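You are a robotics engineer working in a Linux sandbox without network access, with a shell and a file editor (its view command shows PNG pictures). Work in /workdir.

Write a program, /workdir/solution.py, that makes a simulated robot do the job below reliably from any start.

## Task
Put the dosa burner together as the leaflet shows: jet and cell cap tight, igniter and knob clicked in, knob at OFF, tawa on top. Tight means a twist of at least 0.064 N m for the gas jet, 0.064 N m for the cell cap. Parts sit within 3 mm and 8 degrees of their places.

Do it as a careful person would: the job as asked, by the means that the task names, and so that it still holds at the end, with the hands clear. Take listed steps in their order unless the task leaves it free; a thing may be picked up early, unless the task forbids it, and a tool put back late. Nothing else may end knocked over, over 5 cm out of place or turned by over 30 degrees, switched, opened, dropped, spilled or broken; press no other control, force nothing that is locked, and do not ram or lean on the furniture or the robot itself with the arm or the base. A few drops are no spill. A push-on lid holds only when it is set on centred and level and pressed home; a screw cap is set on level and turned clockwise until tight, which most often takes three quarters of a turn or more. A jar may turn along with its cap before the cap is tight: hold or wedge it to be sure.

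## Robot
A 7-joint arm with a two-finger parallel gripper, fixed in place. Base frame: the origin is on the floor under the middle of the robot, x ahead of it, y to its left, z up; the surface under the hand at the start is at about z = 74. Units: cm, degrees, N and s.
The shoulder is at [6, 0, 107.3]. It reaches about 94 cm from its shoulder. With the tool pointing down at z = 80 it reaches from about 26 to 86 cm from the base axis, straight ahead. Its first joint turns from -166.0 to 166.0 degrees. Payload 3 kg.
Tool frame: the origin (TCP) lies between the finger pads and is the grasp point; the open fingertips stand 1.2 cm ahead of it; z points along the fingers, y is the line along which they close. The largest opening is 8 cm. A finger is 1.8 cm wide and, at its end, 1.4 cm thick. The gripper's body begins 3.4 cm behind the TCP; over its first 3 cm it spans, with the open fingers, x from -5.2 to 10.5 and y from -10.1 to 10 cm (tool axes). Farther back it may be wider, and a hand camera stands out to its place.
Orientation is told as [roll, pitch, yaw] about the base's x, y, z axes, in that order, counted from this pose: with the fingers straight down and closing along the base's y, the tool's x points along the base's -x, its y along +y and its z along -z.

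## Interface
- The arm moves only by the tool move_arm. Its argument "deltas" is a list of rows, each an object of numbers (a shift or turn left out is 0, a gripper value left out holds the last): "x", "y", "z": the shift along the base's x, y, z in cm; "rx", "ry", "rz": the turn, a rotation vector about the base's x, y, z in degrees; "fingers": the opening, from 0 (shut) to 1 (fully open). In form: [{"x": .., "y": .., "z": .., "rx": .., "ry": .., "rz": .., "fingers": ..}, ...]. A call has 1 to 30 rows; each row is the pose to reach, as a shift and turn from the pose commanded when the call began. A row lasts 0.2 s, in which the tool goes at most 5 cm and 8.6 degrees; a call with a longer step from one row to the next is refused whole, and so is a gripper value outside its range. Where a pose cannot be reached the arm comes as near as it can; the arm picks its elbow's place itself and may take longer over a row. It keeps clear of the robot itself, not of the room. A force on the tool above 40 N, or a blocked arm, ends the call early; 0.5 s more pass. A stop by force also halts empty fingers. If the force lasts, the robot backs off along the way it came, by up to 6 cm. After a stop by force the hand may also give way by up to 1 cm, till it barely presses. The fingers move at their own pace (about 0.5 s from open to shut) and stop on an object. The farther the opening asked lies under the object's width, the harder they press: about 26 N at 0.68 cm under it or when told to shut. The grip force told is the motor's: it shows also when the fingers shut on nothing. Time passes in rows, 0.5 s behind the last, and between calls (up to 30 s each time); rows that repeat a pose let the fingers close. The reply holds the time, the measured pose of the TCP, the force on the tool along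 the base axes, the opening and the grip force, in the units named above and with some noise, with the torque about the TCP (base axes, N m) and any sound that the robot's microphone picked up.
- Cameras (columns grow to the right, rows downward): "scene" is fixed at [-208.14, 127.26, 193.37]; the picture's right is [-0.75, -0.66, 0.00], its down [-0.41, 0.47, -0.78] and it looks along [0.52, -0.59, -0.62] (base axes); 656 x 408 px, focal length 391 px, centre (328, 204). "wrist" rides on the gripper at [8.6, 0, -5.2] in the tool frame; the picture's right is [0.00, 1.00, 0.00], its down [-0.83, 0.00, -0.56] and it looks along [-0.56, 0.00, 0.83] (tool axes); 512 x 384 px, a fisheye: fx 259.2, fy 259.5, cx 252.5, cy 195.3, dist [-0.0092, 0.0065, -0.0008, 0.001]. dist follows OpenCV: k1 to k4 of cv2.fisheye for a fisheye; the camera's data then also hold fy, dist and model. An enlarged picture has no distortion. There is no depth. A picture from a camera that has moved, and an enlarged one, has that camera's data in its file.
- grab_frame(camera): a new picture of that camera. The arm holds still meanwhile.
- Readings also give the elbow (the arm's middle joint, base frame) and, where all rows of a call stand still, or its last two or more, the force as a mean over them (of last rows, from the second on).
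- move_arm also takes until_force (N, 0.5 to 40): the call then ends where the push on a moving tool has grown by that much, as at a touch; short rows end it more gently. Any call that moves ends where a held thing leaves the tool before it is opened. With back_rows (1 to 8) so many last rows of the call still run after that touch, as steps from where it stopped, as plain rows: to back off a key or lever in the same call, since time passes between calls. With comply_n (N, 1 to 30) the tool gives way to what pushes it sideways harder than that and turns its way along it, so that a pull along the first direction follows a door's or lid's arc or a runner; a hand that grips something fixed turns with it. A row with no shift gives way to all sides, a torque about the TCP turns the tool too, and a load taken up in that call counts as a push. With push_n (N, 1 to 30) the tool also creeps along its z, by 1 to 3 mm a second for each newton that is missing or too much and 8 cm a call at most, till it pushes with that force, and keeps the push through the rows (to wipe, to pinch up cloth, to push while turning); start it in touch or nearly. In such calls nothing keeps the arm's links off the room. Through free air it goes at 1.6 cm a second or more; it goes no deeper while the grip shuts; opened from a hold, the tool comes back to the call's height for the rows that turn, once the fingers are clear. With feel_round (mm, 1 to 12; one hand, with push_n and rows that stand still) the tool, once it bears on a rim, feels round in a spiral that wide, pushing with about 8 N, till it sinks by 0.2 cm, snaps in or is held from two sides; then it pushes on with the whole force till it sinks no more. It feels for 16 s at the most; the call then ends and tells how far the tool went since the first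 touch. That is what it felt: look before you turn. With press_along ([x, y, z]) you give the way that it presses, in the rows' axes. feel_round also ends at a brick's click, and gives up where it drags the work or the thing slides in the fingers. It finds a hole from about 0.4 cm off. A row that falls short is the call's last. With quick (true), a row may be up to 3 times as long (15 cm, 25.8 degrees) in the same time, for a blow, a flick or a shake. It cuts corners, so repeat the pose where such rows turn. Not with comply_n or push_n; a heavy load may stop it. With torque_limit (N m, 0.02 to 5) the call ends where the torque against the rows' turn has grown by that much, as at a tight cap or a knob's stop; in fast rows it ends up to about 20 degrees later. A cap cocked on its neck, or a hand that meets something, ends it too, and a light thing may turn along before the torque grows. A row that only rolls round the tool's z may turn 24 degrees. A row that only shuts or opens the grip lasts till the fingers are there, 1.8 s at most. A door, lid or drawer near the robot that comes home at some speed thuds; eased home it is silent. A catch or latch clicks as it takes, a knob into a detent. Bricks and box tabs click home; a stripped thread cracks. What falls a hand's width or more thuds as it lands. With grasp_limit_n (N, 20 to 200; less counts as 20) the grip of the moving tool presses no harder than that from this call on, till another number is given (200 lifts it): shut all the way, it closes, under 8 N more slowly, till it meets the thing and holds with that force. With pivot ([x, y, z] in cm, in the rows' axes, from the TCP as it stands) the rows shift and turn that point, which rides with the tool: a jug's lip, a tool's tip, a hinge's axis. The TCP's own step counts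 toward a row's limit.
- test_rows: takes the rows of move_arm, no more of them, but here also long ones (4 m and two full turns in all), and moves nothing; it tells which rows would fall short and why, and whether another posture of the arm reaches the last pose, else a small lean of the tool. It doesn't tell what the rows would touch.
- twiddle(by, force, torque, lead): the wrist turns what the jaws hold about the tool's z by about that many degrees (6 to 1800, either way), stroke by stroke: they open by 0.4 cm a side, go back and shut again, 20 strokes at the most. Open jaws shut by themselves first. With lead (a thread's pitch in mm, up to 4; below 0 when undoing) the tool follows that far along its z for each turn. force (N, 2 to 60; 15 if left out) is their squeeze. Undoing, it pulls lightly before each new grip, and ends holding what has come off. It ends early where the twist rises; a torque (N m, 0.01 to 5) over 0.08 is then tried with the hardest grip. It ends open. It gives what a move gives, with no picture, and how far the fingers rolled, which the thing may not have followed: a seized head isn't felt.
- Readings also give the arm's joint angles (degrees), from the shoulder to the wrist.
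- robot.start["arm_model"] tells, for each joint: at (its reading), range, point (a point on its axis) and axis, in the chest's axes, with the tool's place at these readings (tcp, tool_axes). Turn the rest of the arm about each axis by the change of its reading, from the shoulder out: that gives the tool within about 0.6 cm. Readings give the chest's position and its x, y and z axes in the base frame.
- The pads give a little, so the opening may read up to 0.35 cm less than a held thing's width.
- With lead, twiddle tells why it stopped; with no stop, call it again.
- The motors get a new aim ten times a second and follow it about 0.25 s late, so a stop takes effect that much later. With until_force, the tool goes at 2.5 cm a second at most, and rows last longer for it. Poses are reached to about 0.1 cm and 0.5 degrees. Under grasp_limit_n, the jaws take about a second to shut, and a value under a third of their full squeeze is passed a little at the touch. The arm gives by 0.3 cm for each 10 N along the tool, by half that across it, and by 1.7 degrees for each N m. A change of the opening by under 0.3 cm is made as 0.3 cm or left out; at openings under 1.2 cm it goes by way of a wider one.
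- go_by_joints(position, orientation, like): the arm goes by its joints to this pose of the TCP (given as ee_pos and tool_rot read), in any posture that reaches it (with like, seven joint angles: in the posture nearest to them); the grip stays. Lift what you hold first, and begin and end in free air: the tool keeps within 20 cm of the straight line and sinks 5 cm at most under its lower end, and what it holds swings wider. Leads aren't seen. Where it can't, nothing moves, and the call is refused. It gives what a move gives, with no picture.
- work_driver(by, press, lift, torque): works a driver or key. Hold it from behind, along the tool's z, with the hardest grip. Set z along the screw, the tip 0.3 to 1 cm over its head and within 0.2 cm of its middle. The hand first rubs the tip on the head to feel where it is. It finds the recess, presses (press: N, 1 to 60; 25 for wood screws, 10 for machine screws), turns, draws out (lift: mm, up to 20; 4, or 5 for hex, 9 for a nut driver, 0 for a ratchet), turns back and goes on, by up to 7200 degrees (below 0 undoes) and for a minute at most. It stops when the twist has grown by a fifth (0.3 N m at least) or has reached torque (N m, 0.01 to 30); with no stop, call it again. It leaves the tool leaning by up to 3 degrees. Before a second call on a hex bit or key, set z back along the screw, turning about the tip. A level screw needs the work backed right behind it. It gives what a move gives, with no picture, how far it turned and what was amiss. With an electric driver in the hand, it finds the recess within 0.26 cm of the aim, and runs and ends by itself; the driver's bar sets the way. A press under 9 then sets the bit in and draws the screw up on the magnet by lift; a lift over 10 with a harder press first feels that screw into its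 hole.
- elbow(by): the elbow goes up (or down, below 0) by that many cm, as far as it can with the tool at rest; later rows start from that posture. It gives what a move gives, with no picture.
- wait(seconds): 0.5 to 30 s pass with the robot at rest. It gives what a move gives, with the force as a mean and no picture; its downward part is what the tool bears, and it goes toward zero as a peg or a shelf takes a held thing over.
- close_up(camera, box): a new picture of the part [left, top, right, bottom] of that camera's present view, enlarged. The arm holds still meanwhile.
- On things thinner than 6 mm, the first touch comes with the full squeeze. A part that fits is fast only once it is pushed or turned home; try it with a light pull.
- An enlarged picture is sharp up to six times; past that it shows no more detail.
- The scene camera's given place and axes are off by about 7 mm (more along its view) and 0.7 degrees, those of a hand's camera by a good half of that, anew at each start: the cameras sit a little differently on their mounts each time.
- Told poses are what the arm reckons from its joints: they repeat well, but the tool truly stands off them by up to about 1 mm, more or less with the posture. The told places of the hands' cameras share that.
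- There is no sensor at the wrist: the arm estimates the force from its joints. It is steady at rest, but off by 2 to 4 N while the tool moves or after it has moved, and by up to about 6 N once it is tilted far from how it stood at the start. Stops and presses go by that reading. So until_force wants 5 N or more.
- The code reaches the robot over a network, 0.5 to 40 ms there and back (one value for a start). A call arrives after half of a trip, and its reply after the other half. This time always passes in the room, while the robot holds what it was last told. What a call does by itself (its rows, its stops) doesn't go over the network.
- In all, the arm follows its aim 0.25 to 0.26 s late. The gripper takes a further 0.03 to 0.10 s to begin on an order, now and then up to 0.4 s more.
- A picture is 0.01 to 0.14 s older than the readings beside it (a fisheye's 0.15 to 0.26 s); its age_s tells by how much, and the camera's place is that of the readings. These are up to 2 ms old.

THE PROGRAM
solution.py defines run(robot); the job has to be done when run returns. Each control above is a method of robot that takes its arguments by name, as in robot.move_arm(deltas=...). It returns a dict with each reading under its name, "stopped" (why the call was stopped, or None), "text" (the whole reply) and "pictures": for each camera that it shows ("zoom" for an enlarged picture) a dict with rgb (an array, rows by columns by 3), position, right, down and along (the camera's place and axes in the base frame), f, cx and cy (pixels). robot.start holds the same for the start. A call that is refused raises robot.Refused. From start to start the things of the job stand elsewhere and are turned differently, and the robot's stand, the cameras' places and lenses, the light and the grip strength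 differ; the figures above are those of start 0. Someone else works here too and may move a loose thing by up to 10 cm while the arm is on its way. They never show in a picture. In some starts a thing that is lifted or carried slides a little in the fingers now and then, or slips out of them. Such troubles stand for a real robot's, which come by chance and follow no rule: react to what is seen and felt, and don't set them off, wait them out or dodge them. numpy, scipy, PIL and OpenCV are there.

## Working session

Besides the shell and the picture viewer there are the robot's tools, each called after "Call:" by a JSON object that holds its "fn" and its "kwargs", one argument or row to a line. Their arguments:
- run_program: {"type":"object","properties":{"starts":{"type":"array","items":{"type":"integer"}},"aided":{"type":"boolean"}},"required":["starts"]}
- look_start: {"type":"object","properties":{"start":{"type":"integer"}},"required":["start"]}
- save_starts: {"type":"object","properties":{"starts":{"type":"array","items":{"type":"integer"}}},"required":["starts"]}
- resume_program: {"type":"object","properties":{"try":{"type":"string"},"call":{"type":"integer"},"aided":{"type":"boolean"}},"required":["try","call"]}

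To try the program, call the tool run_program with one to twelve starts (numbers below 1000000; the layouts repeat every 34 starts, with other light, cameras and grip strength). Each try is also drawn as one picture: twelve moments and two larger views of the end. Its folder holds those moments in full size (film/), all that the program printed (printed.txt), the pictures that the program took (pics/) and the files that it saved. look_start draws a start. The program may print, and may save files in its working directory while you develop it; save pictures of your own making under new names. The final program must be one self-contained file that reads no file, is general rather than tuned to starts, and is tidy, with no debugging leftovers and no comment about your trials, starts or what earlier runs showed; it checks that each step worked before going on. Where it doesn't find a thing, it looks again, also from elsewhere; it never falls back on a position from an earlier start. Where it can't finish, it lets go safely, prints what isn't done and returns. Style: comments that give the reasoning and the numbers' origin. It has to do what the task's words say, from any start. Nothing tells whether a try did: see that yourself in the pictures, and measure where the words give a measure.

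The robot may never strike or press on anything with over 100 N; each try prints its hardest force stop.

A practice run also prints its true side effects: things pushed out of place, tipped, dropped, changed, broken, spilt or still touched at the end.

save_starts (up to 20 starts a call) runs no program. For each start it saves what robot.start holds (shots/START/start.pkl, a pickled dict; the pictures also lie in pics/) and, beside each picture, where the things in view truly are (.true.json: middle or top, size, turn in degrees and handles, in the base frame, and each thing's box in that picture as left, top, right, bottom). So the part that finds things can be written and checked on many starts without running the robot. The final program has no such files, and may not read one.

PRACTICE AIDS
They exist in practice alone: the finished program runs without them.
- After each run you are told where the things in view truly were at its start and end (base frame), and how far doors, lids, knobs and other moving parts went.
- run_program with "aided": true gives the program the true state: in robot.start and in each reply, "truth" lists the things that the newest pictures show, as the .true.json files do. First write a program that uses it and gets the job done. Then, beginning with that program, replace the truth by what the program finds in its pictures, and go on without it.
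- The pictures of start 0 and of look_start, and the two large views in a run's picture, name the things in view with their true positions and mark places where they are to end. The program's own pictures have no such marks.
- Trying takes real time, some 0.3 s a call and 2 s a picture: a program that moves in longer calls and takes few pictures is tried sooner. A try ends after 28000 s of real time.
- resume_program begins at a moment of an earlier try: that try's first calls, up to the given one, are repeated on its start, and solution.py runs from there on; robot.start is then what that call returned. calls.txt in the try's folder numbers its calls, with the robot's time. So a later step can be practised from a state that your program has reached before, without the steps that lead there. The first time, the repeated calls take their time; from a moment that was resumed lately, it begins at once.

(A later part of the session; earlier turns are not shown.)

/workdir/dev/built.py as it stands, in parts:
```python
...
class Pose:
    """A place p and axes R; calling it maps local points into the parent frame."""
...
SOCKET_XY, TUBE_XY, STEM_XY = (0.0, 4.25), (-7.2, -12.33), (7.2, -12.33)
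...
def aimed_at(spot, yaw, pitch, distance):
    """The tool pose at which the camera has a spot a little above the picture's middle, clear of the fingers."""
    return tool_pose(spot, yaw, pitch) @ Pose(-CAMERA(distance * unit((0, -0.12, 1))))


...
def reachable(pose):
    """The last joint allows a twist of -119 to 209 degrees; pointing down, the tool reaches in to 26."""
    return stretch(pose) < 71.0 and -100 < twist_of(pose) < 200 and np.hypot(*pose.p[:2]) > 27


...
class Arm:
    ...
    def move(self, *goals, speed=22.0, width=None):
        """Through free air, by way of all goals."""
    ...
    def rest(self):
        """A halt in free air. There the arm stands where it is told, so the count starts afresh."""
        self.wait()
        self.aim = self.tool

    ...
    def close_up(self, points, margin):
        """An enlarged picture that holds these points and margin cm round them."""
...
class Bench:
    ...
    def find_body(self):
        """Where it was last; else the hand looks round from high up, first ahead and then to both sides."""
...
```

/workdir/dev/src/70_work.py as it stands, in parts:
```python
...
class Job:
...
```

```bash
cd /workdir && cat dev/trace.py dev/lib.py dev/mk.sh; ls dev runs | head -120
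```

```text
# ---- DEV ONLY
import pickle, os, time, traceback
np.set_printoptions(suppress=True,precision=2,linewidth=220)
_F=open('trace.txt','w'); _N=[0]; _T={}; _J=[None]
def log(*a): print(*a,file=_F,flush=True)
def brief(r): return ' | '.join(l for l in r['text'].split('\n') if not l.startswith(('chest','elbow','joints allow','joint angles','finger_force','moment')))
class Logged:
    def __init__(s,r): s.r=r; s.start=r.start; s.Refused=r.Refused; s.f=open('log.txt','w'); s.n=0; s.t=0
    def __getattr__(s,name):
        def f(**k):
            r=getattr(s.r,name)(**k); s.n+=1; s.t=r.get('time',s.t)
            for t in r.get('truth',[]) if name in('grab_frame','close_up') else []: _T[t['name'].split()[-1]]=(s.n,t)
            d=k.get('deltas'); a={a:b for a,b in k.items() if a!='deltas'}
            last=d and {a:round(b,2) for a,b in d[-1].items() if abs(b)>.004 or a=='fingers'}
            line=(s.n,name,len(d) if d else '',last or '',a or '','=>',brief(r)[:600] if name not in('grab_frame','close_up') else '',r.get('joint angles',''))
            print(*line,file=s.f,flush=True)
            if name=='twiddle': log('     ',s.n,'twiddle',r.get('fingers rolled'),r['ee_pos'][2],r['stopped'],r.get('heard',''))
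            elif name=='go_by_joints': log('     ',s.n,name,_J[0].arm.joints,'->',r['joint angles'])
            elif name=='test_rows':
                if 'every row' not in r['text']: log('     ',s.n,name,last,r['text'][:110].replace('\n',' '))
            elif 'push_n' in k or r.get('heard') or (r.get('stopped') and 'until_force' not in k): log('     ',s.n,name,a,r.get('ee_pos'),r.get('contact_force'),r.get('heard',''),(r.get('stopped') or '')[:90])
            return r
        return f
def rel(pose):
    q=_J[0].bench.body.inv()@pose; return f'{q.p} tilt {q.tilt:.1f} yaw {q.yaw if not 45<q.tilt<135 else foot_bearing(q):.1f}'
def tru(name):
    n,t=_T.get(name,(0,None))
    if not t or n<_J[0].arm.robot.n-1: return ''
    B=_J[0].bench.body; c=np.array(t['centre'],float)
    if name=='tawa': c=c-turn('z',t['yaw'])@(6.6,0,0)
    return f"T {B.inv()(np.r_[c[:2],t['foot_top_z'][0]]).round(1)} {t['tilt']} {wrap(t['yaw']-B.yaw):.0f}"
def keep(views,tag,name,pose,others=(),extra=()):
    n=_J[0].arm.robot.n; view=views[0]; sc=(420 if not view.fisheye else 512)/view.rgb.shape[1]
    im=cv2.resize(view.rgb[...,::-1],None,fx=sc,fy=sc,interpolation=cv2.INTER_AREA); im=(255*(im/255.)**.8).astype(np.uint8)
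    for shape,P,o,c in ([(SHAPES[name],pose,others,(0,255,0))] if pose else [])+list(extra):
        for u,v in (view.project(P(seen_edges(view,shape,P,o)[0]))+.5)*sc-.5: cv2.circle(im,(int(round(u)),int(round(v))),1,c,-1)
    cv2.imwrite(f'd{n:03d}_{tag}_{name}.jpg',im)
    J=_J[0]; b=J.bench; pk=lambda P:(P.p,P.R)
    vs=[dict(pic=dict(v.data,rgb=cv2.imencode('.jpg',v.rgb,[1,95])[1]),tool=pk(v.tool),width=v.width) for v in views]
    pickle.dump(dict(views=vs,mount=J.arm.mount,tint=J.arm.tint,pose=pose and pk(pose),body=pk(b.body),truth={k:t for k,(m,t) in _T.items()},boards=[(pk(p),h) for p,h in b.boards],name=name,
        loose={k:pk(v) for k,v in b.loose.items()},fitted={k:pk(v) for k,v in b.fitted.items()},holders={k:pk(v) for k,v in b.holders.items()},held=J.load and pk(J.load.pose)),open(f'd{n:03d}_{tag}_{name}.pkl','wb'))
def after(owner,fname):
    def deco(g):
        f=getattr(owner,fname) if owner else globals()[fname]
        def w(*a,**k):
            t=time.process_time(); r=f(*a,**k); _C[0]=time.process_time()-t; g(r,*a,**k); return r
        setattr(owner,fname,w) if owner else globals().__setitem__(fname,w)
    return deco
def N(): return _J[0].arm.robot.n
_V=[]; _C=[0]
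@after(Arm,'close_up')
def _(r,*a,**k): _V[:]=_V[-2:]+[r]
@after(Bench,'confirm_body')
def _(r,s,b): log(N(),'body',r,s.body and (s.body.p,round(s.body.yaw,1)),s.arm.mount,s.arm.tint)
@after(Bench,'survey')
def _(r,s): log(N(),'survey',*[f'{k}{s.body.inv()(v.p).round(0)[:2]}' for k,v in s.loose.items()],'MISSING',set(SEATS)-set(s.loose)-set(s.fitted),'boards',*[f'{s.body.inv()(p.p)[:2]} {wrap(p.yaw-s.body.yaw):.1f}' for p,h in s.boards],f'cpu {_C[0]:.0f}')
@after(Bench,'fit_near')
def _(fit,s,name,views,guess,seated):
    P=fit.pose; log(N(),'exam',name,rel(P),f'm {fit.merit:.2f} w {fit.weight:.1f}',tru(name),f'twist {twist_of(views[0].tool):.0f}',f'cpu {_C[0]:.0f}','SEATED' if seated else '')
    keep(views,'exam',name,P,s.things(name,P.p),[(HOLDERS[k],h,(),(0,255,255)) for k,h in s.holders.items()])
@after(Bench,'lose')
def _(r,s,name,spot): log(N(),'LOST',name,s.body.inv()(spot))
_review=Bench.review
def _rv(s,view,but):
    old=dict(s.loose); _review(s,view,but)
    m=support(view,s.landmarks()+SHEET,s.body,s.neighbours())
    if m[1]>60 and m[0]<.25: log(f'      widebody {m[0]:.2f} n {m[1]}')
    for k,v in s.loose.items():
        if v is not old[k]: log(N(),'  MOVED',k,rel(old[k]),'->',rel(v),tru(k)); keep([view],'moved',k,v)
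Bench.review=_rv
_nh=Bench.note_holder
def _n(s,name,view):
    had=name in s.holders; _nh(s,name,view)
    if name in s.holders and not had: log('      holder',name,s.body.inv()(s.holders[name].p))
Bench.note_holder=_n
_refit=Bench.follow_body
def _rf(s,views,others):
    B=s.body; _refit(s,views,others); m=support(views[0],s.landmarks(),s.body,others)
    if s.doubtful or m[0]<.4 or np.linalg.norm(B.p-s.body.p)>.12: log('      body','DOUBT' if s.doubtful else '',B.inv()(s.body.p)[:2],f'{m[0]:.2f} n {m[1]}')
Bench.follow_body=_rf
@after(Planner,'best_grasp')
def _(r,s,name,pose):
    g=r[0]; t=g.tool(pose); log(f'      grasp {g.kind[1:3]} twist {twist_of(t):.0f} lean {lean_of(t):.0f} open {g.opening:.1f} cost {g.cost:.1f} room {room_for(t,g.opening,s.bench.obstacles(name,pose.p)):.2f} sunk {s.bench.sunk(t,g.opening):.2f}','seat' if r[1] else 'SPOT',f'cpu {_C[0]:.0f}')
@after(None,'refined')
def _(pose,views,name,p0,spread,reach,o=()):
    if len(views)==3: log(N(),'look2',name,p0.inv()(pose.p),f'm {judged(views[2:],name,pose,o).merit:.2f}'); keep(views[2:],'look2',name,pose,o)
@after(Bench,'overview')
def _(v,s,*a): keep([v],'over','all',None)
@after(Bench,'spots')
def _(r,s,view,name,fallen=False):
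    if fallen: log(N(),'spots',name,*[f'{m:.2f}{s.body.inv()(p.p).round(1)}{p.tilt:.0f}' for m,p in r[:4]],tru(name),f'cpu {_C[0]:.0f}')
@after(None,'in_hand')
def _(r,view,name,held):
    P=r or held; log(N(),'inhand',name,'' if r else 'NO',P(held.inv().p),to_rotvec(P.R@held.R.T),f'm {judged([view],name,view.tool@P).merit:.2f} w {view.width}')
    b=_J[0].bench; keep([view],'in',name,view.tool@P,(),[(b.landmarks(),b.body,[(SHAPES[name],view.tool@P)],(255,255,0))])
_lower=Arm.lower
def _lo(s,*a):
    r=_lower(s,*a); L=_J[0].load
    if L or r: log(N(),'  lower',r,rel(s.tool@L.pose) if L else f'tips {s.tool((0,0,TIP))[2]-SHEET_Z:.2f}',f'twist {twist_of(s.tool):.0f} lean {lean_of(s.tool):.0f}')
    return r
Arm.lower=_lo
@after(Job,'fit')
def _(r,s,name): log(N(),'=====',name,r,f't={s.arm.robot.t:.0f}')
_print=print
def print(*a,**k):
    _print(*a,**k)
    if 'file' not in k: log(N(),'!!!!',*a)
_init=Job.__init__
def _in(s,r): _J[0]=s; _init(s,r)
Job.__init__=_in
_run=run
def run(robot):
    t=time.time()
    try: _run(Logged(robot))
    except Exception: log(traceback.format_exc()); raise
    log('real',time.time()-t,'cpu',time.process_time())
import glob,pickle,sys,types
_src=''.join(open(f).read() for f in sorted(glob.glob('/workdir/dev/src/*.py')))
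open('/workdir/dev/built.py','w').write(_src)
from built import *
np.set_printoptions(suppress=True,linewidth=170,precision=3)
def ld(f): return pickle.load(open(f,'rb'))
def overlay(view,items,sc=2,gamma=.75):
    im=cv2.resize(view.rgb[...,::-1],None,fx=sc,fy=sc,interpolation=cv2.INTER_CUBIC)
    im=(255*(im/255.)**gamma).astype(np.uint8)
    for it in items:
        shape,pose=it[:2]
        P,_=seen_edges(view,shape,pose,it[2] if len(it)>2 else ())
        for u,v in (view.project(pose(P))+.5)*sc-.5: cv2.circle(im,(int(round(u)),int(round(v))),1,(0,255,0),-1)
    return im
def sheet(ims,cols,size,out='/workdir/dev/m.png',labels=None):
    L=[]
    for k,i in enumerate(ims):
        i=cv2.resize(i,(size,int(size*i.shape[0]/i.shape[1])),interpolation=cv2.INTER_AREA)
        if labels: cv2.putText(i,str(labels[k]),(3,13),0,.45,(0,255,255),1)
        L.append(i)
    h=max(i.shape[0] for i in L); L=[np.pad(i,((0,h-i.shape[0]),(0,0),(0,0))) for i in L]
    while len(L)%cols: L.append(np.zeros_like(L[0]))
    cv2.imwrite(out,np.vstack([np.hstack(L[i:i+cols]) for i in range(0,len(L),cols)]))
def true_pose(t):
    n=t['name'].split()[-1]; z=t['foot_top_z'][0]
    P=level((*t['centre'][:2],z),t['yaw'])
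    if n=='tawa': P=P@Pose((-6.6,0,0))
    if n=='body': P=level(P((0,1.42,SHEET_Z-z)),t['yaw'])
    if n=='igniter' and t['tilt']>45: P=level(t['centre'],t['yaw'])@Pose((0,0,0),turn('y',-90))@Pose((0,0,-1.7))
    return P
def ldview(f,mount=np.zeros(6)):
    p=ld(f); return View(p['pic'],p.get('mount',mount),Pose(*p['tool']),p['width'])
class FakeArm: pass
def ldd(f):
    """a debug pickle -> views, bench, dict"""
    d=ld(f); vs=[View(dict(v['pic'],rgb=cv2.imdecode(v['pic']['rgb'],1)),d['mount'],Pose(*v['tool']),v['width'],d['tint']) for v in d.get('views',[d])]
    a=FakeArm(); a.mount=d['mount']; a.tint=d['tint']; a.manages=lambda t:True; b=Bench(a); b.body=Pose(*d['body']); b.doubtful=False
    for k in ('loose','fitted','holders'): setattr(b,k,{n:Pose(*x) for n,x in d[k].items()})
    b.boards=[(Pose(*p),h) for p,h in d['boards']] if 'boards' in d else [(b.body@Pose((x,-2,0)),h) for x,h in BOARDS]
    d['pose']=d['pose'] and Pose(*d['pose']); d['held']=d['held'] and Pose(*d['held'])
    return vs,b,d
def rel(b,pose):
    q=b.body.inv()@pose; return f'{q.p.round(2)} tilt {q.tilt:.1f} yaw {q.yaw if not 45<q.tilt<135 else foot_bearing(q):.1f}'
cd /workdir; cat dev/src/*.py dev/trace.py $1 > solution.py; python3 -m pyflakes solution.py 2>/dev/null | grep -v redefinition; python3 -c "import ast;ast.parse(open('solution.py').read())"
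dev:
base0.py
built.py
dbg.py
exp1.py
exp10.py
exp11.py
exp12.py
exp2.py
exp3.py
exp4.py
exp5.py
exp6.py
exp7.py
exp8.py
exp9.py
expbase.py
g_front.png
g_front2.png
g_side.png
g_side2.png
lib.py
m.png
m2.png
meas.py
mk.sh
mont.py
old
rims.py
s0.png
s1.png
s2.png
src
state.py
survey.py
survey.txt
t1.py
t10.py
t11.py
t12.py
t13.py
t14.py
t15.py
t16.py
t17.py
t18.py
t19.py
t2.py
t3.py
t4.py
t5.py
t6.py
t7.py
t8.py
t9.py
trace.py
truth.py
w0.png
w1.png
w2.png

runs:
002_start1
004_start0
005_start0
006_start8
007_start0
008_start0
010_start0
011_start0
012_start0
013_start0
014_start0
015_start0
016_start0
017_start0
018_start0
019_start0
020_start0
021_start0
022_start0
023_start0
024_start0
024_start1
024_start10
024_start11
024_start2
024_start3
024_start4
024_start5
024_start6
024_start7
024_start8
024_start9
025_start0
026_start0
026_start11
026_start3
027_start0
027_start1
027_start11
027_start3
027_start5
027_start8
028_start0
028_start5
028_start8
```

```bash
cd /workdir && cat runs/028_start5/trace.txt | cut -c1-200; ls runs/028_start5 | head -150 | tr '\n' ' '
```

```text
19 body True (array([55.42, 37.81, 81.25]), -42.9) [ 0.19  0.08  0.16 -0.17 -0.02 -0.38] [-0.02 -0.04]
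26 survey cap[19. -9.] ring[-20.  -3.] top[-18. -14.] jet[-27.   1.] pan[-38.  -6.] cell[37. -3.] cup[-19.   6.] tawa[28. 11.] knob[ 35. -11.] igniter[-22.  13.] stand[-34.  14.] MISSING set() boards 
33 exam jet [-26.86   0.67  -6.19] tilt 1.8 yaw 42.9 m 0.35 w 3.7 T [-26.9   0.7  -6.2] 0 135 twist 3 cpu 4 
      grasp (0, 0) twist 1 lean 0 open 2.9 cost 0.0 room 1.68 sunk 0.00 seat cpu 0
36 look2 jet [ 0.05  0.04 -0.02] m 0.30
46 inhand jet  [-0.01 -0.02 -0.09] [-0.03  1.53 -0.02] m 0.35 w 1.48
50   lower True [-0.01 -0.01  2.17] tilt 0.2 yaw 14.9 twist -3 lean 2
      51 twiddle 360.0 84.71 None 
      52 twiddle 360.0 84.64 None 
      53 twiddle 360.0 84.6 None 
      54 twiddle 107.0 84.59 the twist at the wrist rose to the torque asked for 
62   MOVED cup [-19.13   5.69  -6.29] tilt 0.0 yaw 42.9 -> [-19.38   6.26  -6.28] tilt 0.0 yaw 42.9 T [-19.4   6.1  -6.2] 0 -2
62 exam jet [ 0.02 -0.07  1.64] tilt 1.8 yaw 42.9 m 0.44 w 4.7 T [ 0.  -0.   1.5] 0 -14 twist 3 cpu 1 SEATED
62 ===== jet True t=192
69 exam pan [-38.28  -6.39  -6.2 ] tilt 0.5 yaw 5.4 m 0.46 w 8.4 T [-38.3  -6.4  -6.2] 0 6 twist 3 cpu 1 
      grasp (0, 0) twist -27 lean 0 open 7.1 cost 0.0 room 3.00 sunk 0.00 seat cpu 0
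72 look2 pan [-0.01  0.01  0.04] m 0.37
83 inhand pan  [-0.02 -0.02 -0.05] [-0.6   0.15  0.14] m 0.20 w 5.6
87   lower True [ 0.06 -0.04  0.  ] tilt 0.1 yaw -0.1 twist 4 lean 1
98 exam pan [ 0.03  0.05 -0.01] tilt 0.4 yaw 1.8 m 0.33 w 5.6 T [-0.   0.1 -0. ] 0 2 twist 3 cpu 1 SEATED
98 ===== pan True t=234
105 exam igniter [-22.35  16.82  -5.22] tilt 86.3 yaw 94.5 m 0.39 w 4.0 T [-22.4  15.4  -6.5] 90 -176 twist 2 cpu 5 
      holder igniter [-19.39  15.17  -6.25]
      grasp (1.08, 90) twist 86 lean 0 open 4.7 cost 1.3 room 0.62 sunk 0.00 SPOT cpu 0
108 look2 igniter [-0.46  0.09 -0.31] m 0.54
119   lower True [ -0.28 -10.61   0.64] tilt 90.1 yaw 99.6 twist 112 lean 15
131 exam igniter [ -0.36 -10.63   0.58] tilt 90.8 yaw 99.5 m 0.51 w 5.2 T [ -0.  -12.2  -0.2] 90 -170 twist 3 cpu 1 
      grasp (45, 180) twist 22 lean 45 open 2.5 cost 0.0 room 1.90 sunk 0.00 seat cpu 0
139 look2 igniter [0.02 0.03 0.03] m 0.32
151 inhand igniter  [ 0.    0.01 -0.04] [0.05 4.11 0.9 ] m 0.68 w 1.08
155   lower True [0.07 4.2  0.93] tilt 0.4 yaw 112.3 twist 47 lean 41
      156 move_arm {'push_n': 9, 'feel_round': 2, 'press_along': [0, 0, -1]} [58.37, 42.11, 84.04] [-1.0, -1.3, 1.5]  stopped in row 5: it sank and bears again, or is held from two sides; the commande
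168 exam igniter [-0.03  4.25  0.1 ] tilt 1.1 yaw 112.2 m 0.48 w 5.1 T [-0.1  4.2  0.2] 0 142 twist 3 cpu 1 SEATED
174   lower True tips 3.02 twist 9 lean 0
      175 move_arm {'push_n': 15} [58.36, 41.15, 85.33] [-3.4, -3.0, 14.2] snap 
184 exam igniter [-0.03  4.08  0.2 ] tilt 3.3 yaw 112.2 m 0.48 w 5.1 T [-0.   4.2  0. ] 0 144 twist 2 cpu 1 SEATED
184 ===== igniter True t=341
191 exam cup [-19.4    6.04  -6.32] tilt 0.5 yaw 42.9 m 0.53 w 8.2 T [-19.4   6.   -6.2] 0 -2 twist 2 cpu 3 
      grasp (0, 0) twist -72 lean 0 open 7.1 cost 0.0 room 0.76 sunk 0.00 seat cpu 0
194 look2 cup [-0.03 -0.07  0.04] m 0.52
204 inhand cup  [0.01 0.02 0.01] [-0.31 -0.15  0.01] m 0.35 w 5.68
208   lower True [-0.03 -0.02  0.55] tilt 0.2 yaw 97.3 twist -0 lean 0
219 exam cup [-0.03  0.    0.53] tilt 0.5 yaw 97.3 m 0.55 w 8.3 T [-0.  -0.1  0.5] 0 48 twist 3 cpu 3 SEATED
219 ===== cup True t=386
226 exam ring [-19.77  -2.52  -6.32] tilt 1.6 yaw 42.7 m 0.37 w 4.7 T [-19.8  -2.6  -6.2] 0 -2 twist 3 cpu 14 
      grasp (0, 0) twist -98 lean 0 open 7.2 cost 0.0 room 2.55 sunk 0.00 seat cpu 0
229 look2 ring [-0.07 -0.08  0.12] m 0.51
239 inhand ring  [-0.   -0.    0.02] [-0.16 -0.16 -0.  ] m 0.33 w 5.84
243   lower True [-0.   -0.03  2.47] tilt 0.3 yaw 119.8 twist -2 lean 0
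254 exam ring [ 0.02 -0.    2.45] tilt 0.7 yaw 42.9 m 0.40 w 5.0 T [ 0.  -0.   2.5] 0 71 twist 3 cpu 2 SEATED
254 ===== ring True t=444
261 exam top [-18.27 -14.26  -6.08] tilt 2.2 yaw 42.9 m 0.37 w 3.6 T [-18.3 -14.3  -6.2] 0 24 twist 4 cpu 5 
      grasp (0, 0) twist -96 lean 0 open 5.5 cost 0.0 room 0.97 sunk 0.00 seat cpu 0
264 look2 top [0.03 0.06 0.08] m 0.55
274 inhand top  [-0.03 -0.02 -0.06] [-0.14  0.63  0.01] m 0.28 w 4.12
278   lower True [0.03 0.02 3.73] tilt 0.3 yaw 120.2 twist 1 lean 0
289 exam top [0.01 0.02 3.64] tilt 1.5 yaw 120.2 m 0.50 w 5.0 T [0.  0.1 3.5] 0 101 twist 3 cpu 2 SEATED
289 ===== top True t=492
296 exam cell [36.63 -3.29 -6.13] tilt 0.4 yaw 42.9 m 0.52 w 5.7 T [36.6 -3.3 -6.2] 0 -3 twist 2 cpu 0 
      holder cell [36.64 -3.28 -6.25]
      grasp (0, 0) twist -1 lean 0 open 2.7 cost 0.0 room 2.32 sunk 0.00 seat cpu 0
299 look2 cell [-0.01  0.   -0.06] m 0.74
310 inhand cell  [-0.02  0.02  0.04] [-0.13 -0.73 -0.  ] m 0.65 w 1.32
      body  [ 0.16 -0.14] 0.57 n 138
315   lower False [ -7.2  -12.35  -2.48] tilt 0.0 yaw 82.5 twist 3 lean 1
326 exam cell [ -7.28 -12.57  -3.56] tilt 2.2 yaw 42.8 m 0.41 w 2.9 T [ -7.1 -12.4  -3.7] 0 36 twist 3 cpu 0 SEATED
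326 ===== cell True t=538
333 exam cap [18.62 -8.72 -6.19] tilt 1.4 yaw 164.4 m 0.41 w 4.3 T [18.6 -8.7 -6.2] 0 -3 twist 3 cpu 5 
      grasp (0, 0) twist 115 lean 0 open 4.1 cost 0.0 room 1.04 sunk 0.00 seat cpu 0
337 look2 cap [-0.01  0.01  0.01] m 0.38
348 inhand cap  [-0.05 -0.02  0.34] [ 0.02 -0.16  0.05] m 0.43 w 2.72
348 !!!! cap: it sits too askew in the fingers to be screwed on
353   lower True [ -0.08 -12.26   0.04] tilt 0.2 yaw 66.3 twist 0 lean 0
364 exam cap [ -0.26 -12.31  -0.09] tilt 4.3 yaw 163.6 m 0.39 w 4.1 T [ -0.2 -12.4  -0. ] 0 -102 twist 4 cpu 4 
      grasp (0, 0) twist 8 lean 4 open 4.1 cost 0.0 room 2.11 sunk 0.06 seat cpu 0
367 look2 cap [-0.08 -0.01  0.04] m 0.41
377 inhand cap  [-0.08 -0.01  0.05] [-0.14 -0.98  0.  ] m 0.42 w 2.8
381   lower True [ -7.17 -12.36   0.39] tilt 0.2 yaw 165.1 twist 1 lean 1
      382 twiddle 360.0 83.13 None 
      383 twiddle 360.0 83.02 None 
      384 twiddle 323.0 82.92 the twist at the wrist rose to the torque asked for 
      body  [0. 0.] 0.14 n 31
393 exam cap [ -7.17 -12.42   0.03] tilt 0.7 yaw 44.5 m 0.37 w 3.9 T [ -7.1 -12.4  -0. ] 0 -88 twist 4 cpu 1 SEATED
393 ===== cap True t=714
400 exam knob [ 35.36 -10.58  -6.23] tilt 0.4 yaw -4.1 m 0.48 w 7.6 T [ 35.4 -10.6  -6.2] 0 -3 twist 2 cpu 2 
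      grasp (0, 0) twist 38 lean 0 open 2.5 cost 0.0 room 0.95 sunk 0.00 seat cpu 0
403 look2 knob [-0.   -0.04  0.12] m 0.59
405   lower True tips -5.10 twist 38 lean 0
414 inhand knob  [-0.03 -0.04 -0.04] [-0.1   0.62  0.32] m 0.46 w 1.12
      body  [0.05 0.18] 0.60 n 82
418   lower True [  7.26 -12.36   0.32] tilt 0.2 yaw 0.4 twist 21 lean 1
      body  [0. 0.] 0.15 n 16
429 exam knob [  7.17 -12.36   0.38] tilt 2.3 yaw -1.4 m 0.51 w 8.0 T [  7.2 -12.3   0.2] 0 1 twist 3 cpu 4 SEATED
435   lower True tips 2.83 twist 20 lean 0
      436 move_arm {'push_n': 15} [52.59, 24.01, 85.24] [-3.9, 0.2, 13.5]  
      437 move_arm {'push_n': 23} [52.56, 23.99, 85.15] [-6.3, -1.3, 21.9] snap 
      body  [0. 0.] 0.19 n 17
447 exam knob [  7.18 -12.37   0.25] tilt 3.2 yaw -1.5 m 0.51 w 8.1 T [  7.2 -12.3   0.2] 0 1 twist 3 cpu 4 SEATED
447 ===== knob True t=780
454 exam stand [-34.58  13.86  -6.17] tilt 0.5 yaw 87.2 m 0.41 w 7.5 T [-34.6  13.9  -6.2] 0 -2 twist 2 cpu 21 
      grasp (0, 0) twist 26 lean 0 open 2.0 cost 0.0 room 3.00 sunk 0.00 seat cpu 0
457 look2 stand [ 0.11  0.02 -0.02] m 0.44
468 inhand stand  [ 0.03 -0.05 -0.1 ] [-0.11 -0.14  0.51] m 0.46 w 0.6
      body  [-0.11 -0.18] 0.57 n 271
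472   lower True [ 0.03 -0.04  0.07] tilt 0.2 yaw -0.0 twist -37 lean 0
483 exam stand [ 0.   -0.03 -0.04] tilt 0.4 yaw 89.5 m 0.48 w 8.8 T [ 0. -0. -0.] 0 -89 twist 3 cpu 4 SEATED
483 ===== stand True t=845
490 exam tawa [27.98 10.92 -6.24] tilt 0.5 yaw -94.0 m 0.48 w 4.4 T [27.9 11.  -6.2] 0 -93 twist 2 cpu 0 
      grasp (8,) twist 28 lean 8 open 3.6 cost 0.0 room 3.00 sunk 0.00 seat cpu 0
493 look2 tawa [0.   0.   0.02] m 0.12
493 !!!! tawa: it is no longer where it was
502 exam tawa [27.97 10.91 -6.21] tilt 0.4 yaw -94.0 m 0.47 w 4.2 T [27.9 11.  -6.2] 0 -93 twist 2 cpu 0 
      grasp (8,) twist 28 lean 8 open 3.6 cost 0.0 room 3.00 sunk 0.00 seat cpu 0
505 look2 tawa [-0.    0.01  0.05] m 0.15
518   lower True [-0.07  0.    6.25] tilt 1.1 yaw -38.9 twist 72 lean 9
529 exam tawa [-0.11  0.1   5.95] tilt 0.5 yaw -39.5 m 0.48 w 4.4 T [-0.2  0.1  6. ] 0 -39 twist 3 cpu 1 SEATED
529 ===== tawa True t=902
529 !!!! the burner is assembled
real 1121.7119524478912 cpu 132.44499988
calls.txt d023_over_all.jpg d023_over_all.pkl d026_over_all.jpg d026_over_all.pkl d033_exam_jet.jpg d033_exam_jet.pkl d036_look2_jet.jpg d036_look2_jet.pkl d046_in_jet.jpg d046_in_jet.pkl d062_exam_jet.jpg d062_exam_jet.pkl d062_moved_cup.jpg d062_moved_cup.pkl d069_exam_pan.jpg d069_exam_pan.pkl d072_look2_pan.jpg d072_look2_pan.pkl d083_in_pan.jpg d083_in_pan.pkl d098_exam_pan.jpg d098_exam_pan.pkl d105_exam_igniter.jpg d105_exam_igniter.pkl d108_look2_igniter.jpg d108_look2_igniter.pkl d131_exam_igniter.jpg d131_exam_igniter.pkl d139_look2_igniter.jpg d139_look2_igniter.pkl d151_in_igniter.jpg d151_in_igniter.pkl d168_exam_igniter.jpg d168_exam_igniter.pkl d184_exam_igniter.jpg d184_exam_igniter.pkl d191_exam_cup.jpg d191_exam_cup.pkl d194_look2_cup.jpg d194_look2_cup.pkl d204_in_cup.jpg d204_in_cup.pkl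 d219_exam_cup.jpg d219_exam_cup.pkl d226_exam_ring.jpg d226_exam_ring.pkl d229_look2_ring.jpg d229_look2_ring.pkl d239_in_ring.jpg d239_in_ring.pkl d254_exam_ring.jpg d254_exam_ring.pkl d261_exam_top.jpg d261_exam_top.pkl d264_look2_top.jpg d264_look2_top.pkl d274_in_top.jpg d274_in_top.pkl d289_exam_top.jpg d289_exam_top.pkl d296_exam_cell.jpg d296_exam_cell.pkl d299_look2_cell.jpg d299_look2_cell.pkl d310_in_cell.jpg d310_in_cell.pkl d326_exam_cell.jpg d326_exam_cell.pkl d333_exam_cap.jpg d333_exam_cap.pkl d337_look2_cap.jpg d337_look2_cap.pkl d348_in_cap.jpg d348_in_cap.pkl d364_exam_cap.jpg d364_exam_cap.pkl d367_look2_cap.jpg d367_look2_cap.pkl d377_in_cap.jpg d377_in_cap.pkl d393_exam_cap.jpg d393_exam_cap.pkl d400_exam_knob.jpg d400_exam_knob.pkl d403_look2_knob.jpg d403_look2_knob.pkl d414_in_knob.jpg d414_in_knob.pkl d429_exam_knob.jpg d429_exam_knob.pkl d447_exam_knob.jpg d447_exam_knob.pkl d454_exam_stand.jpg d454_exam_stand.pkl d457_look2_stand.jpg d457_look2_stand.pkl d468_in_stand.jpg d468_in_stand.pkl d483_exam_stand.jpg d483_exam_stand.pkl d490_exam_tawa.jpg d490_exam_tawa.pkl d493_look2_tawa.jpg d493_look2_tawa.pkl d502_exam_tawa.jpg d502_exam_tawa.pkl d505_look2_tawa.jpg d505_look2_tawa.pkl d529_exam_tawa.jpg d529_exam_tawa.pkl film film.png log.txt pics printed.txt solution.py trace.txt 
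```

```bash
cd /workdir && cat runs/028_start8/trace.txt | cut -c1-200; head -3 runs/028_start0/trace.txt; ls runs/028_start8/pics | head -20
```

```text
19 body True (array([47.51, 37.6 , 81.25]), -46.3) [ 0.03 -0.06 -0.04  0.27 -0.05 -0.2 ] [-0.02 -0.04]
26 survey ring[-20. -11.] cup[-19.   1.] top[-20. -19.] jet[-24.  -2.] knob[ 38. -15.] tawa[29.  6.] stand[-34.   8.] igniter[-17.  10.] cap[ 21. -14.] pan[-37. -14.] cell[39. -7.] MISSING set() board
33 exam jet [-23.88  -1.52  -6.22] tilt 2.5 yaw 46.2 m 0.33 w 3.5 T [-23.8  -1.5  -6.2] 0 2 twist 3 cpu 4 
      grasp (15, 180) twist -94 lean 15 open 2.9 cost 0.0 room 1.01 sunk 0.00 SPOT cpu 0
39 look2 jet [ 0.    0.   -0.03] m 0.51
50   lower True [  0.04 -12.29  -0.04] tilt 0.1 yaw 115.9 twist 0 lean 15
61 exam jet [ -0.01 -12.38   0.07] tilt 3.1 yaw -73.9 m 0.41 w 4.4 T [  0.1 -12.2  -0. ] 0 72 twist 4 cpu 3 
      grasp (0, 0) twist -1 lean 0 open 2.9 cost 0.0 room 2.65 sunk 0.00 seat cpu 0
64 look2 jet [0.   0.   0.01] m 0.33
74 inhand jet  [ 0.01 -0.04  0.05] [-0.05  1.15 -0.03] m 0.37 w 1.5
78   lower True [0.04 0.08 2.17] tilt 0.1 yaw -75.0 twist -3 lean 1
      79 twiddle 360.0 84.86 None 
      80 twiddle 360.0 84.78 None 
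      81 twiddle 360.0 84.73 None 
      82 twiddle 87.0 84.75 the twist at the wrist rose to the torque asked for 
90 exam jet [ 0.02 -0.03  1.57] tilt 1.4 yaw 46.3 m 0.46 w 5.0 T [ 0.1 -0.   1.5] 0 -32 twist 3 cpu 1 SEATED
90 ===== jet True t=217
97 exam pan [-37.23 -14.13  -6.24] tilt 0.5 yaw -68.2 m 0.45 w 8.3 T [-37.3 -14.   -6.2] 0 -67 twist 3 cpu 1 
      grasp (0, 0) twist -99 lean 0 open 7.1 cost 0.0 room 3.00 sunk 0.00 seat cpu 0
100 look2 pan [ 0.02 -0.04  0.03] m 0.38
111 inhand pan  [ 0.03 -0.03 -0.03] [-0.06 -0.25  0.11] m 0.34 w 5.6
115   lower True [-0.08  0.03 -0.03] tilt 0.2 yaw 0.1 twist 12 lean 0
126 exam pan [-0.03  0.05 -0.03] tilt 0.3 yaw 1.2 m 0.37 w 6.4 T [-0.   0.1 -0. ] 0 1 twist 3 cpu 1 SEATED
126 ===== pan True t=260
133 exam igniter [-17.36  10.76  -5.71] tilt 90.4 yaw -161.3 m 0.45 w 4.5 T [-15.7  11.4  -6.3] 91 -67 twist 2 cpu 1 
      holder igniter [-19.55  10.09  -6.25]
      grasp (120, 180) twist 96 lean 30 open 2.5 cost 0.0 room 0.80 sunk 0.02 SPOT cpu 0
140 look2 igniter [-0.1  -0.03  0.01] m 0.65
152   lower True [ -0.41 -10.57   0.63] tilt 90.1 yaw 104.0 twist 16 lean 30
163 exam igniter [ -0.38 -10.56   0.49] tilt 89.7 yaw 103.4 m 0.52 w 5.2 T [  0.1 -12.2  -0.2] 90 -166 twist 4 cpu 1 
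      grasp (45, 180) twist 16 lean 45 open 2.5 cost 0.0 room 1.79 sunk 0.02 seat cpu 0
174 look2 igniter [0.06 0.   0.07] m 0.31
186 inhand igniter  [-0.01 -0.02 -0.05] [ 0.04 -0.53  0.03] m 0.67 w 1.05
190   lower False [0.   4.27 0.4 ] tilt 0.1 yaw 90.0 twist 1 lean 45
201   MOVED cup [-18.72   0.76  -6.33] tilt 0.0 yaw 46.3 -> [-18.97   1.05  -6.26] tilt 0.0 yaw 46.3 T [-18.8   1.   -6.2] 0 2
201 exam igniter [-0.    4.18  0.21] tilt 1.0 yaw 90.0 m 0.55 w 5.9 T [0.1 4.3 0.2] 0 101 twist 3 cpu 1 SEATED
207   lower True tips 2.93 twist 1 lean 0
      208 move_arm {'push_n': 15} [50.62, 40.62, 85.22] [-0.8, -3.1, 14.2] snap 
217 exam igniter [0.03 4.08 0.1 ] tilt 3.9 yaw 90.0 m 0.57 w 6.1 T [0.1 4.3 0. ] 0 101 twist 2 cpu 1 SEATED
217 ===== igniter True t=358
224 exam cup [-18.91   1.02  -6.31] tilt 0.4 yaw -73.7 m 0.42 w 6.4 T [-18.8   1.   -6.2] 0 2 twist 3 cpu 17 
      grasp (0, 0) twist -92 lean 0 open 7.1 cost 0.0 room 0.93 sunk 0.00 seat cpu 0
227 look2 cup [ 0.03  0.   -0.02] m 0.48
237 inhand cup  [ 0.   -0.02 -0.05] [ 0.06 -0.53 -0.  ] m 0.38 w 5.67
241   lower True [-0.01 -0.05  0.59] tilt 0.4 yaw 0.1 twist 0 lean 1
252 exam cup [-0.01 -0.05  0.55] tilt 1.1 yaw 0.1 m 0.50 w 7.6 T [0.  0.1 0.5] 0 76 twist 3 cpu 3 SEATED
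252 ===== cup True t=415
259 exam ring [-20.42 -11.01  -6.21] tilt 2.2 yaw -73.7 m 0.36 w 4.5 T [-20.5 -10.9  -6.2] 0 112 twist 3 cpu 11 
      grasp (0, 0) twist -81 lean 0 open 7.2 cost 0.0 room 1.27 sunk 0.00 seat cpu 0
262 look2 ring [-0.04  0.    0.01] m 0.46
272 inhand ring  [ 0.01 -0.02 -0.03] [-0.03 -0.44 -0.02] m 0.38 w 5.77
276   lower True [-0.04 -0.01  2.46] tilt 0.3 yaw -15.1 twist 2 lean 0
287 exam ring [-0.04 -0.01  2.46] tilt 0.3 yaw -15.1 m 0.38 w 4.8 T [-0.   0.   2.5] 0 170 twist 3 cpu 2 SEATED
287 ===== ring True t=467
294 exam top [-19.79 -18.92  -6.16] tilt 2.6 yaw 166.2 m 0.38 w 3.7 T [-19.8 -18.8  -6.2] 0 -132 twist 4 cpu 6 
      grasp (0, 0) twist -45 lean 0 open 5.5 cost 0.0 room 2.10 sunk 0.00 seat cpu 0
297 look2 top [ 0.04 -0.01  0.03] m 0.38
307 inhand top  [ 0.02 -0.04 -0.01] [-0.18  0.18 -0.01] m 0.30 w 4.09
311   lower True [ 0.02 -0.    3.63] tilt 0.2 yaw 179.8 twist -4 lean 0
322 exam top [ 0.05 -0.01  3.61] tilt 1.9 yaw 179.8 m 0.60 w 6.0 T [0.1 0.  3.5] 0 -119 twist 3 cpu 2 SEATED
322 ===== top True t=512
329 exam cell [38.91 -7.15 -6.26] tilt 0.8 yaw 46.3 m 0.54 w 5.8 T [39.  -7.2 -6.2] 0 1 twist 3 cpu 0 
      holder cell [38.93 -7.12 -6.25]
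      grasp (0, 0) twist 3 lean 0 open 2.7 cost 0.0 room 2.20 sunk 0.00 seat cpu 0
332 look2 cell [-0.01  0.    0.02] m 0.69
343 inhand cell  [ 0.03 -0.03  0.  ] [-0.38 -0.18 -0.01] m 0.52 w 1.29
      body  [-0.    0.04] 0.33 n 128
347   lower True [ -7.18 -12.31   0.7 ] tilt 0.2 yaw 90.2 twist -1 lean 0
      348 move_arm {'push_n': 9, 'feel_round': 2, 'press_along': [0, 0, -1]} [33.74, 34.22, 83.06] [0.0, 0.4, 0.9]  stopped in row 5: it sank and bears again, or is held from two sides; the commanded 
360 exam cell [ -6.95 -12.72  -3.48] tilt 2.9 yaw 46.2 m 0.40 w 3.1 T [ -7.  -12.4  -3.7] 0 44 twist 4 cpu 1 SEATED
      grasp (0, 0) twist 35 lean 0 open 2.7 cost 0.0 room 0.30 sunk 0.19 seat cpu 0
363 look2 cell [ 0.11  0.1  -0.1 ] m 0.47
370 !!!! cell: the fingers shut to 2.1 cm, not 1.3
380 exam cell [ -6.99 -12.54  -3.52] tilt 2.1 yaw 46.2 m 0.40 w 2.9 T [ -7.  -12.3  -3.7] 0 44 twist 4 cpu 1 SEATED
      grasp (0, 0) twist 58 lean 0 open 2.7 cost 0.0 room 0.31 sunk 0.22 seat cpu 0
383 look2 cell [ 0.07  0.11 -0.15] m 0.47
390 !!!! cell: the fingers shut to 2.1 cm, not 1.3
400 exam cell [ -6.98 -12.32  -3.67] tilt 0.7 yaw 46.3 m 0.41 w 2.9 T [ -6.9 -12.2  -3.7] 0 44 twist 4 cpu 1 SEATED
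      grasp (0, 0) twist 88 lean 0 open 2.7 cost 0.0 room 0.31 sunk 0.37 seat cpu 0
403 look2 cell [-0.01 -0.02  0.03] m 0.47
410 !!!! cell: the fingers shut to 2.0 cm, not 1.3
420 exam cell [ -6.95 -12.67  -3.48] tilt 3.6 yaw 46.2 m 0.41 w 3.0 T [ -6.9 -12.2  -3.7] 0 44 twist 4 cpu 0 SEATED
      grasp (30, 0) twist 45 lean 30 open 2.7 cost 0.0 room 0.31 sunk 0.19 seat cpu 1
429 look2 cell [ 0.15  0.12 -0.06] m 0.33
436 !!!! cell: the fingers shut to 2.0 cm, not 1.3
      441 go_by_joints [49.5, -24.4, 1.2, 136.0, 0.5, 68.6, -0.8] -> [49.4, -24.2, 1.3, 135.8, 0.6, 68.6, -0.3]
448 exam cell [ -6.88 -12.26  -3.62] tilt 1.1 yaw 46.3 m 0.43 w 3.1 T [ -6.9 -12.2  -3.7] 0 44 twist 4 cpu 1 SEATED
448 ===== cell True t=657
455 exam cap [ 21.66 -14.12  -6.19] tilt 2.9 yaw 45.4 m 0.33 w 3.4 T [ 21.8 -14.1  -6.2] 0 1 twist 3 cpu 4 
      grasp (0, 0) twist -25 lean 0 open 4.1 cost 0.0 room 1.15 sunk 0.00 seat cpu 0
458 look2 cap [-0.01  0.01 -0.  ] m 0.39
468 inhand cap  [-0.09 -0.04  0.07] [ 0.09 -0.36 -0.01] m 0.44 w 2.73
      body  [-0.    0.01] 0.32 n 132
472   lower True [ -7.19 -12.32   0.6 ] tilt 0.3 yaw 104.8 twist -3 lean 1
      473 twiddle 360.0 83.45 None 
      474 twiddle 360.0 83.29 None 
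      475 twiddle 360.0 83.14 None 
      476 twiddle 103.0 83.1 the twist at the wrist rose to the torque asked for 
      body  [0. 0.] 0.19 n 27
485 exam cap [ -6.86 -12.49   0.01] tilt 1.5 yaw 46.1 m 0.35 w 3.7 T [ -6.9 -12.4  -0. ] 0 -72 twist 4 cpu 1 SEATED
      489 twiddle -720.0 83.1 None 
      490 twiddle 360.0 82.96 None 
      491 twiddle 323.0 82.87 the twist at the wrist rose to the torque asked for 
      492 twiddle 2.0 82.87 the twist at the wrist rose to the torque asked for 
      body  [0. 0.] 0.18 n 27
501 exam cap [ -7.11 -12.41  -0.05] tilt 1.3 yaw 46.8 m 0.34 w 3.6 T [ -7.1 -12.3  -0. ] 0 -73 twist 4 cpu 1 SEATED
501 ===== cap True t=935
508 exam knob [ 38.43 -14.65  -6.13] tilt 2.3 yaw 1.8 m 0.46 w 7.1 T [ 38.6 -14.6  -6.2] 0 1 twist 3 cpu 2 
      grasp (0, 0) twist 46 lean 0 open 2.5 cost 0.0 room 0.93 sunk 0.00 seat cpu 0
511 look2 knob [0.01 0.03 0.09] m 0.54
522 inhand knob  [-0.   -0.06 -0.02] [-0.3   2.22  0.42] m 0.54 w 1.12
526   lower True [  7.26 -12.34   0.91] tilt 0.3 yaw 0.3 twist 12 lean 2
      527 move_arm {'push_n': 9, 'feel_round': 2, 'press_along': [0, 0, -1]} [43.45, 23.9, 83.72] [3.1, 0.5, 1.8] snap stopped in row 5: it sank and bears again, or is held from two sides; the command
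      body  [0. 0.] 0.21 n 16
539 exam knob [  7.12 -12.45   0.28] tilt 2.7 yaw -0.4 m 0.49 w 7.8 T [  7.2 -12.4   0.2] 0 0 twist 4 cpu 3 SEATED
545   lower True tips 2.62 twist 11 lean 0
      546 move_arm {'push_n': 15} [43.58, 23.96, 85.06] [-2.7, -2.1, 16.0]  
      547 move_arm {'push_n': 23} [43.59, 23.97, 85.06] [-4.6, -3.0, 22.7]  
      548 move_arm {'push_n': 30} [43.6, 23.98, 85.06] [-6.4, -4.3, 29.5]  
      body  [0. 0.] 0.24 n 17
558 exam knob [  7.13 -12.45   0.26] tilt 1.9 yaw -0.6 m 0.52 w 8.3 T [  7.2 -12.4   0.2] 0 0 twist 4 cpu 4 SEATED
558 ===== knob True t=1004
565 exam stand [-34.37   7.63  -6.21] tilt 0.3 yaw 91.8 m 0.48 w 9.1 T [-34.4   7.7  -6.2] 0 2 twist 2 cpu 1 
      grasp (0, 0) twist 18 lean 0 open 2.0 cost 0.0 room 3.00 sunk 0.00 seat cpu 0
568 look2 stand [0.   0.   0.04] m 0.55
579 inhand stand  [-0.07 -0.05 -0.02] [-0.16 -0.11  0.56] m 0.46 w 0.59
      body  [-0.15 -0.1 ] 0.57 n 415
583   lower True [ 0.06 -0.02  0.02] tilt 0.2 yaw 0.4 twist -40 lean 0
594 exam stand [ 0.04 -0.01  0.02] tilt 0.5 yaw 90.5 m 0.44 w 8.2 T [ 0.1  0.1 -0. ] 0 -89 twist 3 cpu 4 SEATED
594 ===== stand True t=1051
601 exam tawa [29.19  6.38 -6.19] tilt 0.6 yaw -89.0 m 0.49 w 4.5 T [29.2  6.4 -6.2] 0 -89 twist 3 cpu 0 
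      grasp (8,) twist 33 lean 8 open 3.6 cost 0.0 room 3.00 sunk 0.00 seat cpu 0
604 look2 tawa [-0.   -0.    0.06] m 0.14
617   lower True [-0.02  0.09  6.37] tilt 1.2 yaw -39.1 twist 64 lean 9
628 exam tawa [ 0.04 -0.14  6.01] tilt 0.8 yaw -39.3 m 0.55 w 5.1 T [ 0.1 -0.3  6. ] 0 -39 twist 4 cpu 1 SEATED
628 ===== tawa True t=1098
628 !!!! the burner is assembled
real 1415.8248438835144 cpu 120.82645996
19 body True (array([50.51, 40.8 , 81.25]), -44.7) [-0.35  0.16 -0.34  0.37 -0.09  0.95] [ 0.02 -0.02]
26 survey ring[-20.  -5.] top[-17. -13.] knob[ 39. -14.] jet[-25.  -5.] cup[-20.   3.] cap[ 23. -14.] igniter[-23.  16.] pan[-39. -11.] tawa[29.  7.] stand[-35.  11.] cell[39. -6.] MISSING set() boards [29.41 -0.37] 5.0 [-30.09   1.41] -0.5 cpu 22
33 exam jet [-25.35  -4.97  -6.31] tilt 0.8 yaw 164.7 m 0.40 w 4.2 T [-25.2  -5.   -6.2] 0 4 twist 3 cpu 3 
000_scene.json
000_scene.png
000_wrist.json
000_wrist.png
001_wrist.json
001_wrist.png
004_wrist.json
004_wrist.png
008_zoom.json
008_zoom.png
011_zoom.json
011_zoom.png
015_zoom.json
015_zoom.png
019_zoom.json
019_zoom.png
022_zoom.json
022_zoom.png
027_wrist.json
027_wrist.png
```

```bash
cd /workdir && cat > dev/exp13.py <<'EOF'

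def _run(robot):
    job=Job(robot); b=job.bench; arm=job.arm
    b.find_body(); body=b.body; out=[]
    for twist,pitch,dist,ax,ay in [(0,0,27,0,0),(0,0,24,0,-9),(0,0,24,0,9),(0,0,26,-7,0),(0,0,26,5,0),(-70,0,22.5,0,0),(0,-25,31,0,0),(0,20,24,0,0),(70,0,22.5,0,0),(70,0,24,0,-8),(70,0,24,0,8),(140,0,22.5,0,0)]:
        tool=aimed_at(body((0,-6,0)),body.yaw+90+twist,pitch,dist)@Pose((ax,ay,0))
        if not reachable(tool): continue
        arm.move(tool); arm.rest()
        v=arm.close_up(body([(*xy,0) for xy in (SOCKET_XY,TUBE_XY,STEM_XY)]),2)
        out.append(dict(way=(twist,pitch,dist,ax,ay),pic=v.data,tool=(v.tool.p,v.tool.R),width=v.width))
    pickle.dump(dict(views=out,body=(body.p,body.R),mount=arm.mount,truth={k:t for k,(m,t) in _T.items()}),open('cal.pkl','wb'))
EOF
bash dev/mk.sh dev/exp13.py; ls shots | head -50 | tr '\n' ' '; cat shots/5/pics/*scene.true.json | head -40
```

```text
0 1 10 11 12 13 14 15 16 17 18 19 2 20 21 22 23 24 25 26 27 28 29 3 30 31 32 33 34 35 4 40 5 6 67 68 69 7 8 9 {"time_s": 0.0, "things": [{"name": "steel burner body", "centre": [54.4, 36.8, 78.7], "size": [24.0, 29.2, 9.5], "yaw": -42.0, "tilt": 0, "foot_top_z": [74.0, 83.5], "box": [190, 80, 232, 102]}, {"name": "drip pan", "centre": [23.0, 59.3, 75.7], "size": [15.6, 15.6, 1.4], "yaw": -37.0, "tilt": 0, "foot_top_z": [75.0, 76.4], "box": [187, 111, 208, 123]}, {"name": "burner cup", "centre": [45.3, 55.6, 76.3], "size": [5.8, 5.8, 2.6], "yaw": -45.0, "tilt": 0, "foot_top_z": [75.0, 77.6], "box": [188, 99, 196, 105]}, {"name": "flame ring", "centre": [39.2, 49.5, 75.8], "size": [5.9, 5.9, 1.7], "yaw": -45.0, "tilt": 0, "foot_top_z": [75.0, 76.7], "box": [199, 101, 207, 106]}, {"name": "burner top", "centre": [32.3, 39.9, 75.7], "size": [4.2, 4.2, 1.5], "yaw": -19.0, "tilt": 0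, "foot_top_z": [75.0, 76.5]}, {"name": "round pan stand", "centre": [39.7, 71.6, 78.0], "size": [17.6, 17.6, 6.0], "yaw": -45.0, "tilt": 0, "foot_top_z": [75.0, 81.0], "box": [160, 101, 187, 119]}, {"name": "igniter cell", "centre": [80.0, 10.6, 77.5], "size": [1.4, 1.4, 5.0], "yaw": -46.0, "tilt": 0, "foot_top_z": [75.0, 80.0]}, {"name": "black iron tawa", "centre": [78.6, 22.4, 77.4], "size": [36.2, 23.0, 4.8], "yaw": -136.0, "tilt": 0, "foot_top_z": [75.0, 79.8], "handles": [[69.3, 13.4, 77.9]], "box": [197, 72, 236, 81]}, {"name": "gas jet", "centre": [36.2, 56.6, 75.7], "size": [1.6, 1.5, 1.4], "yaw": 92.0, "tilt": 0, "foot_top_z": [75.0, 76.4]}, {"name": "spark igniter", "centre": [49.6, 64.2, 75.6], "size": [1.2, 1.2, 3.4], "yaw": 52.0, "tilt": 90, "foot_top_z": [75.0, 76.2]}, {"name": "gas knob", "centre": [74.2, 5.9, 76.2], "size": [3.6, 3.4, 2.5], "yaw": -46.0, "tilt": 0, "foot_top_z": [75.0, 77.5]}, {"name": "cell cap", "centre": [63.2, 18.7, 75.9], "size": [2.9, 2.8, 1.8], "yaw": -46.0, "tilt": 0, "foot_top_z": [75.0, 76.8]}, {"name": "parts board", "centre": [78.1, 22.0, 75.1], "size": [25.0, 39.0, 2.2], "yaw": -46.0, "tilt": 0, "foot_top_z": [74.0, 76.2], "box": [192, 72, 244, 88]}]}
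```

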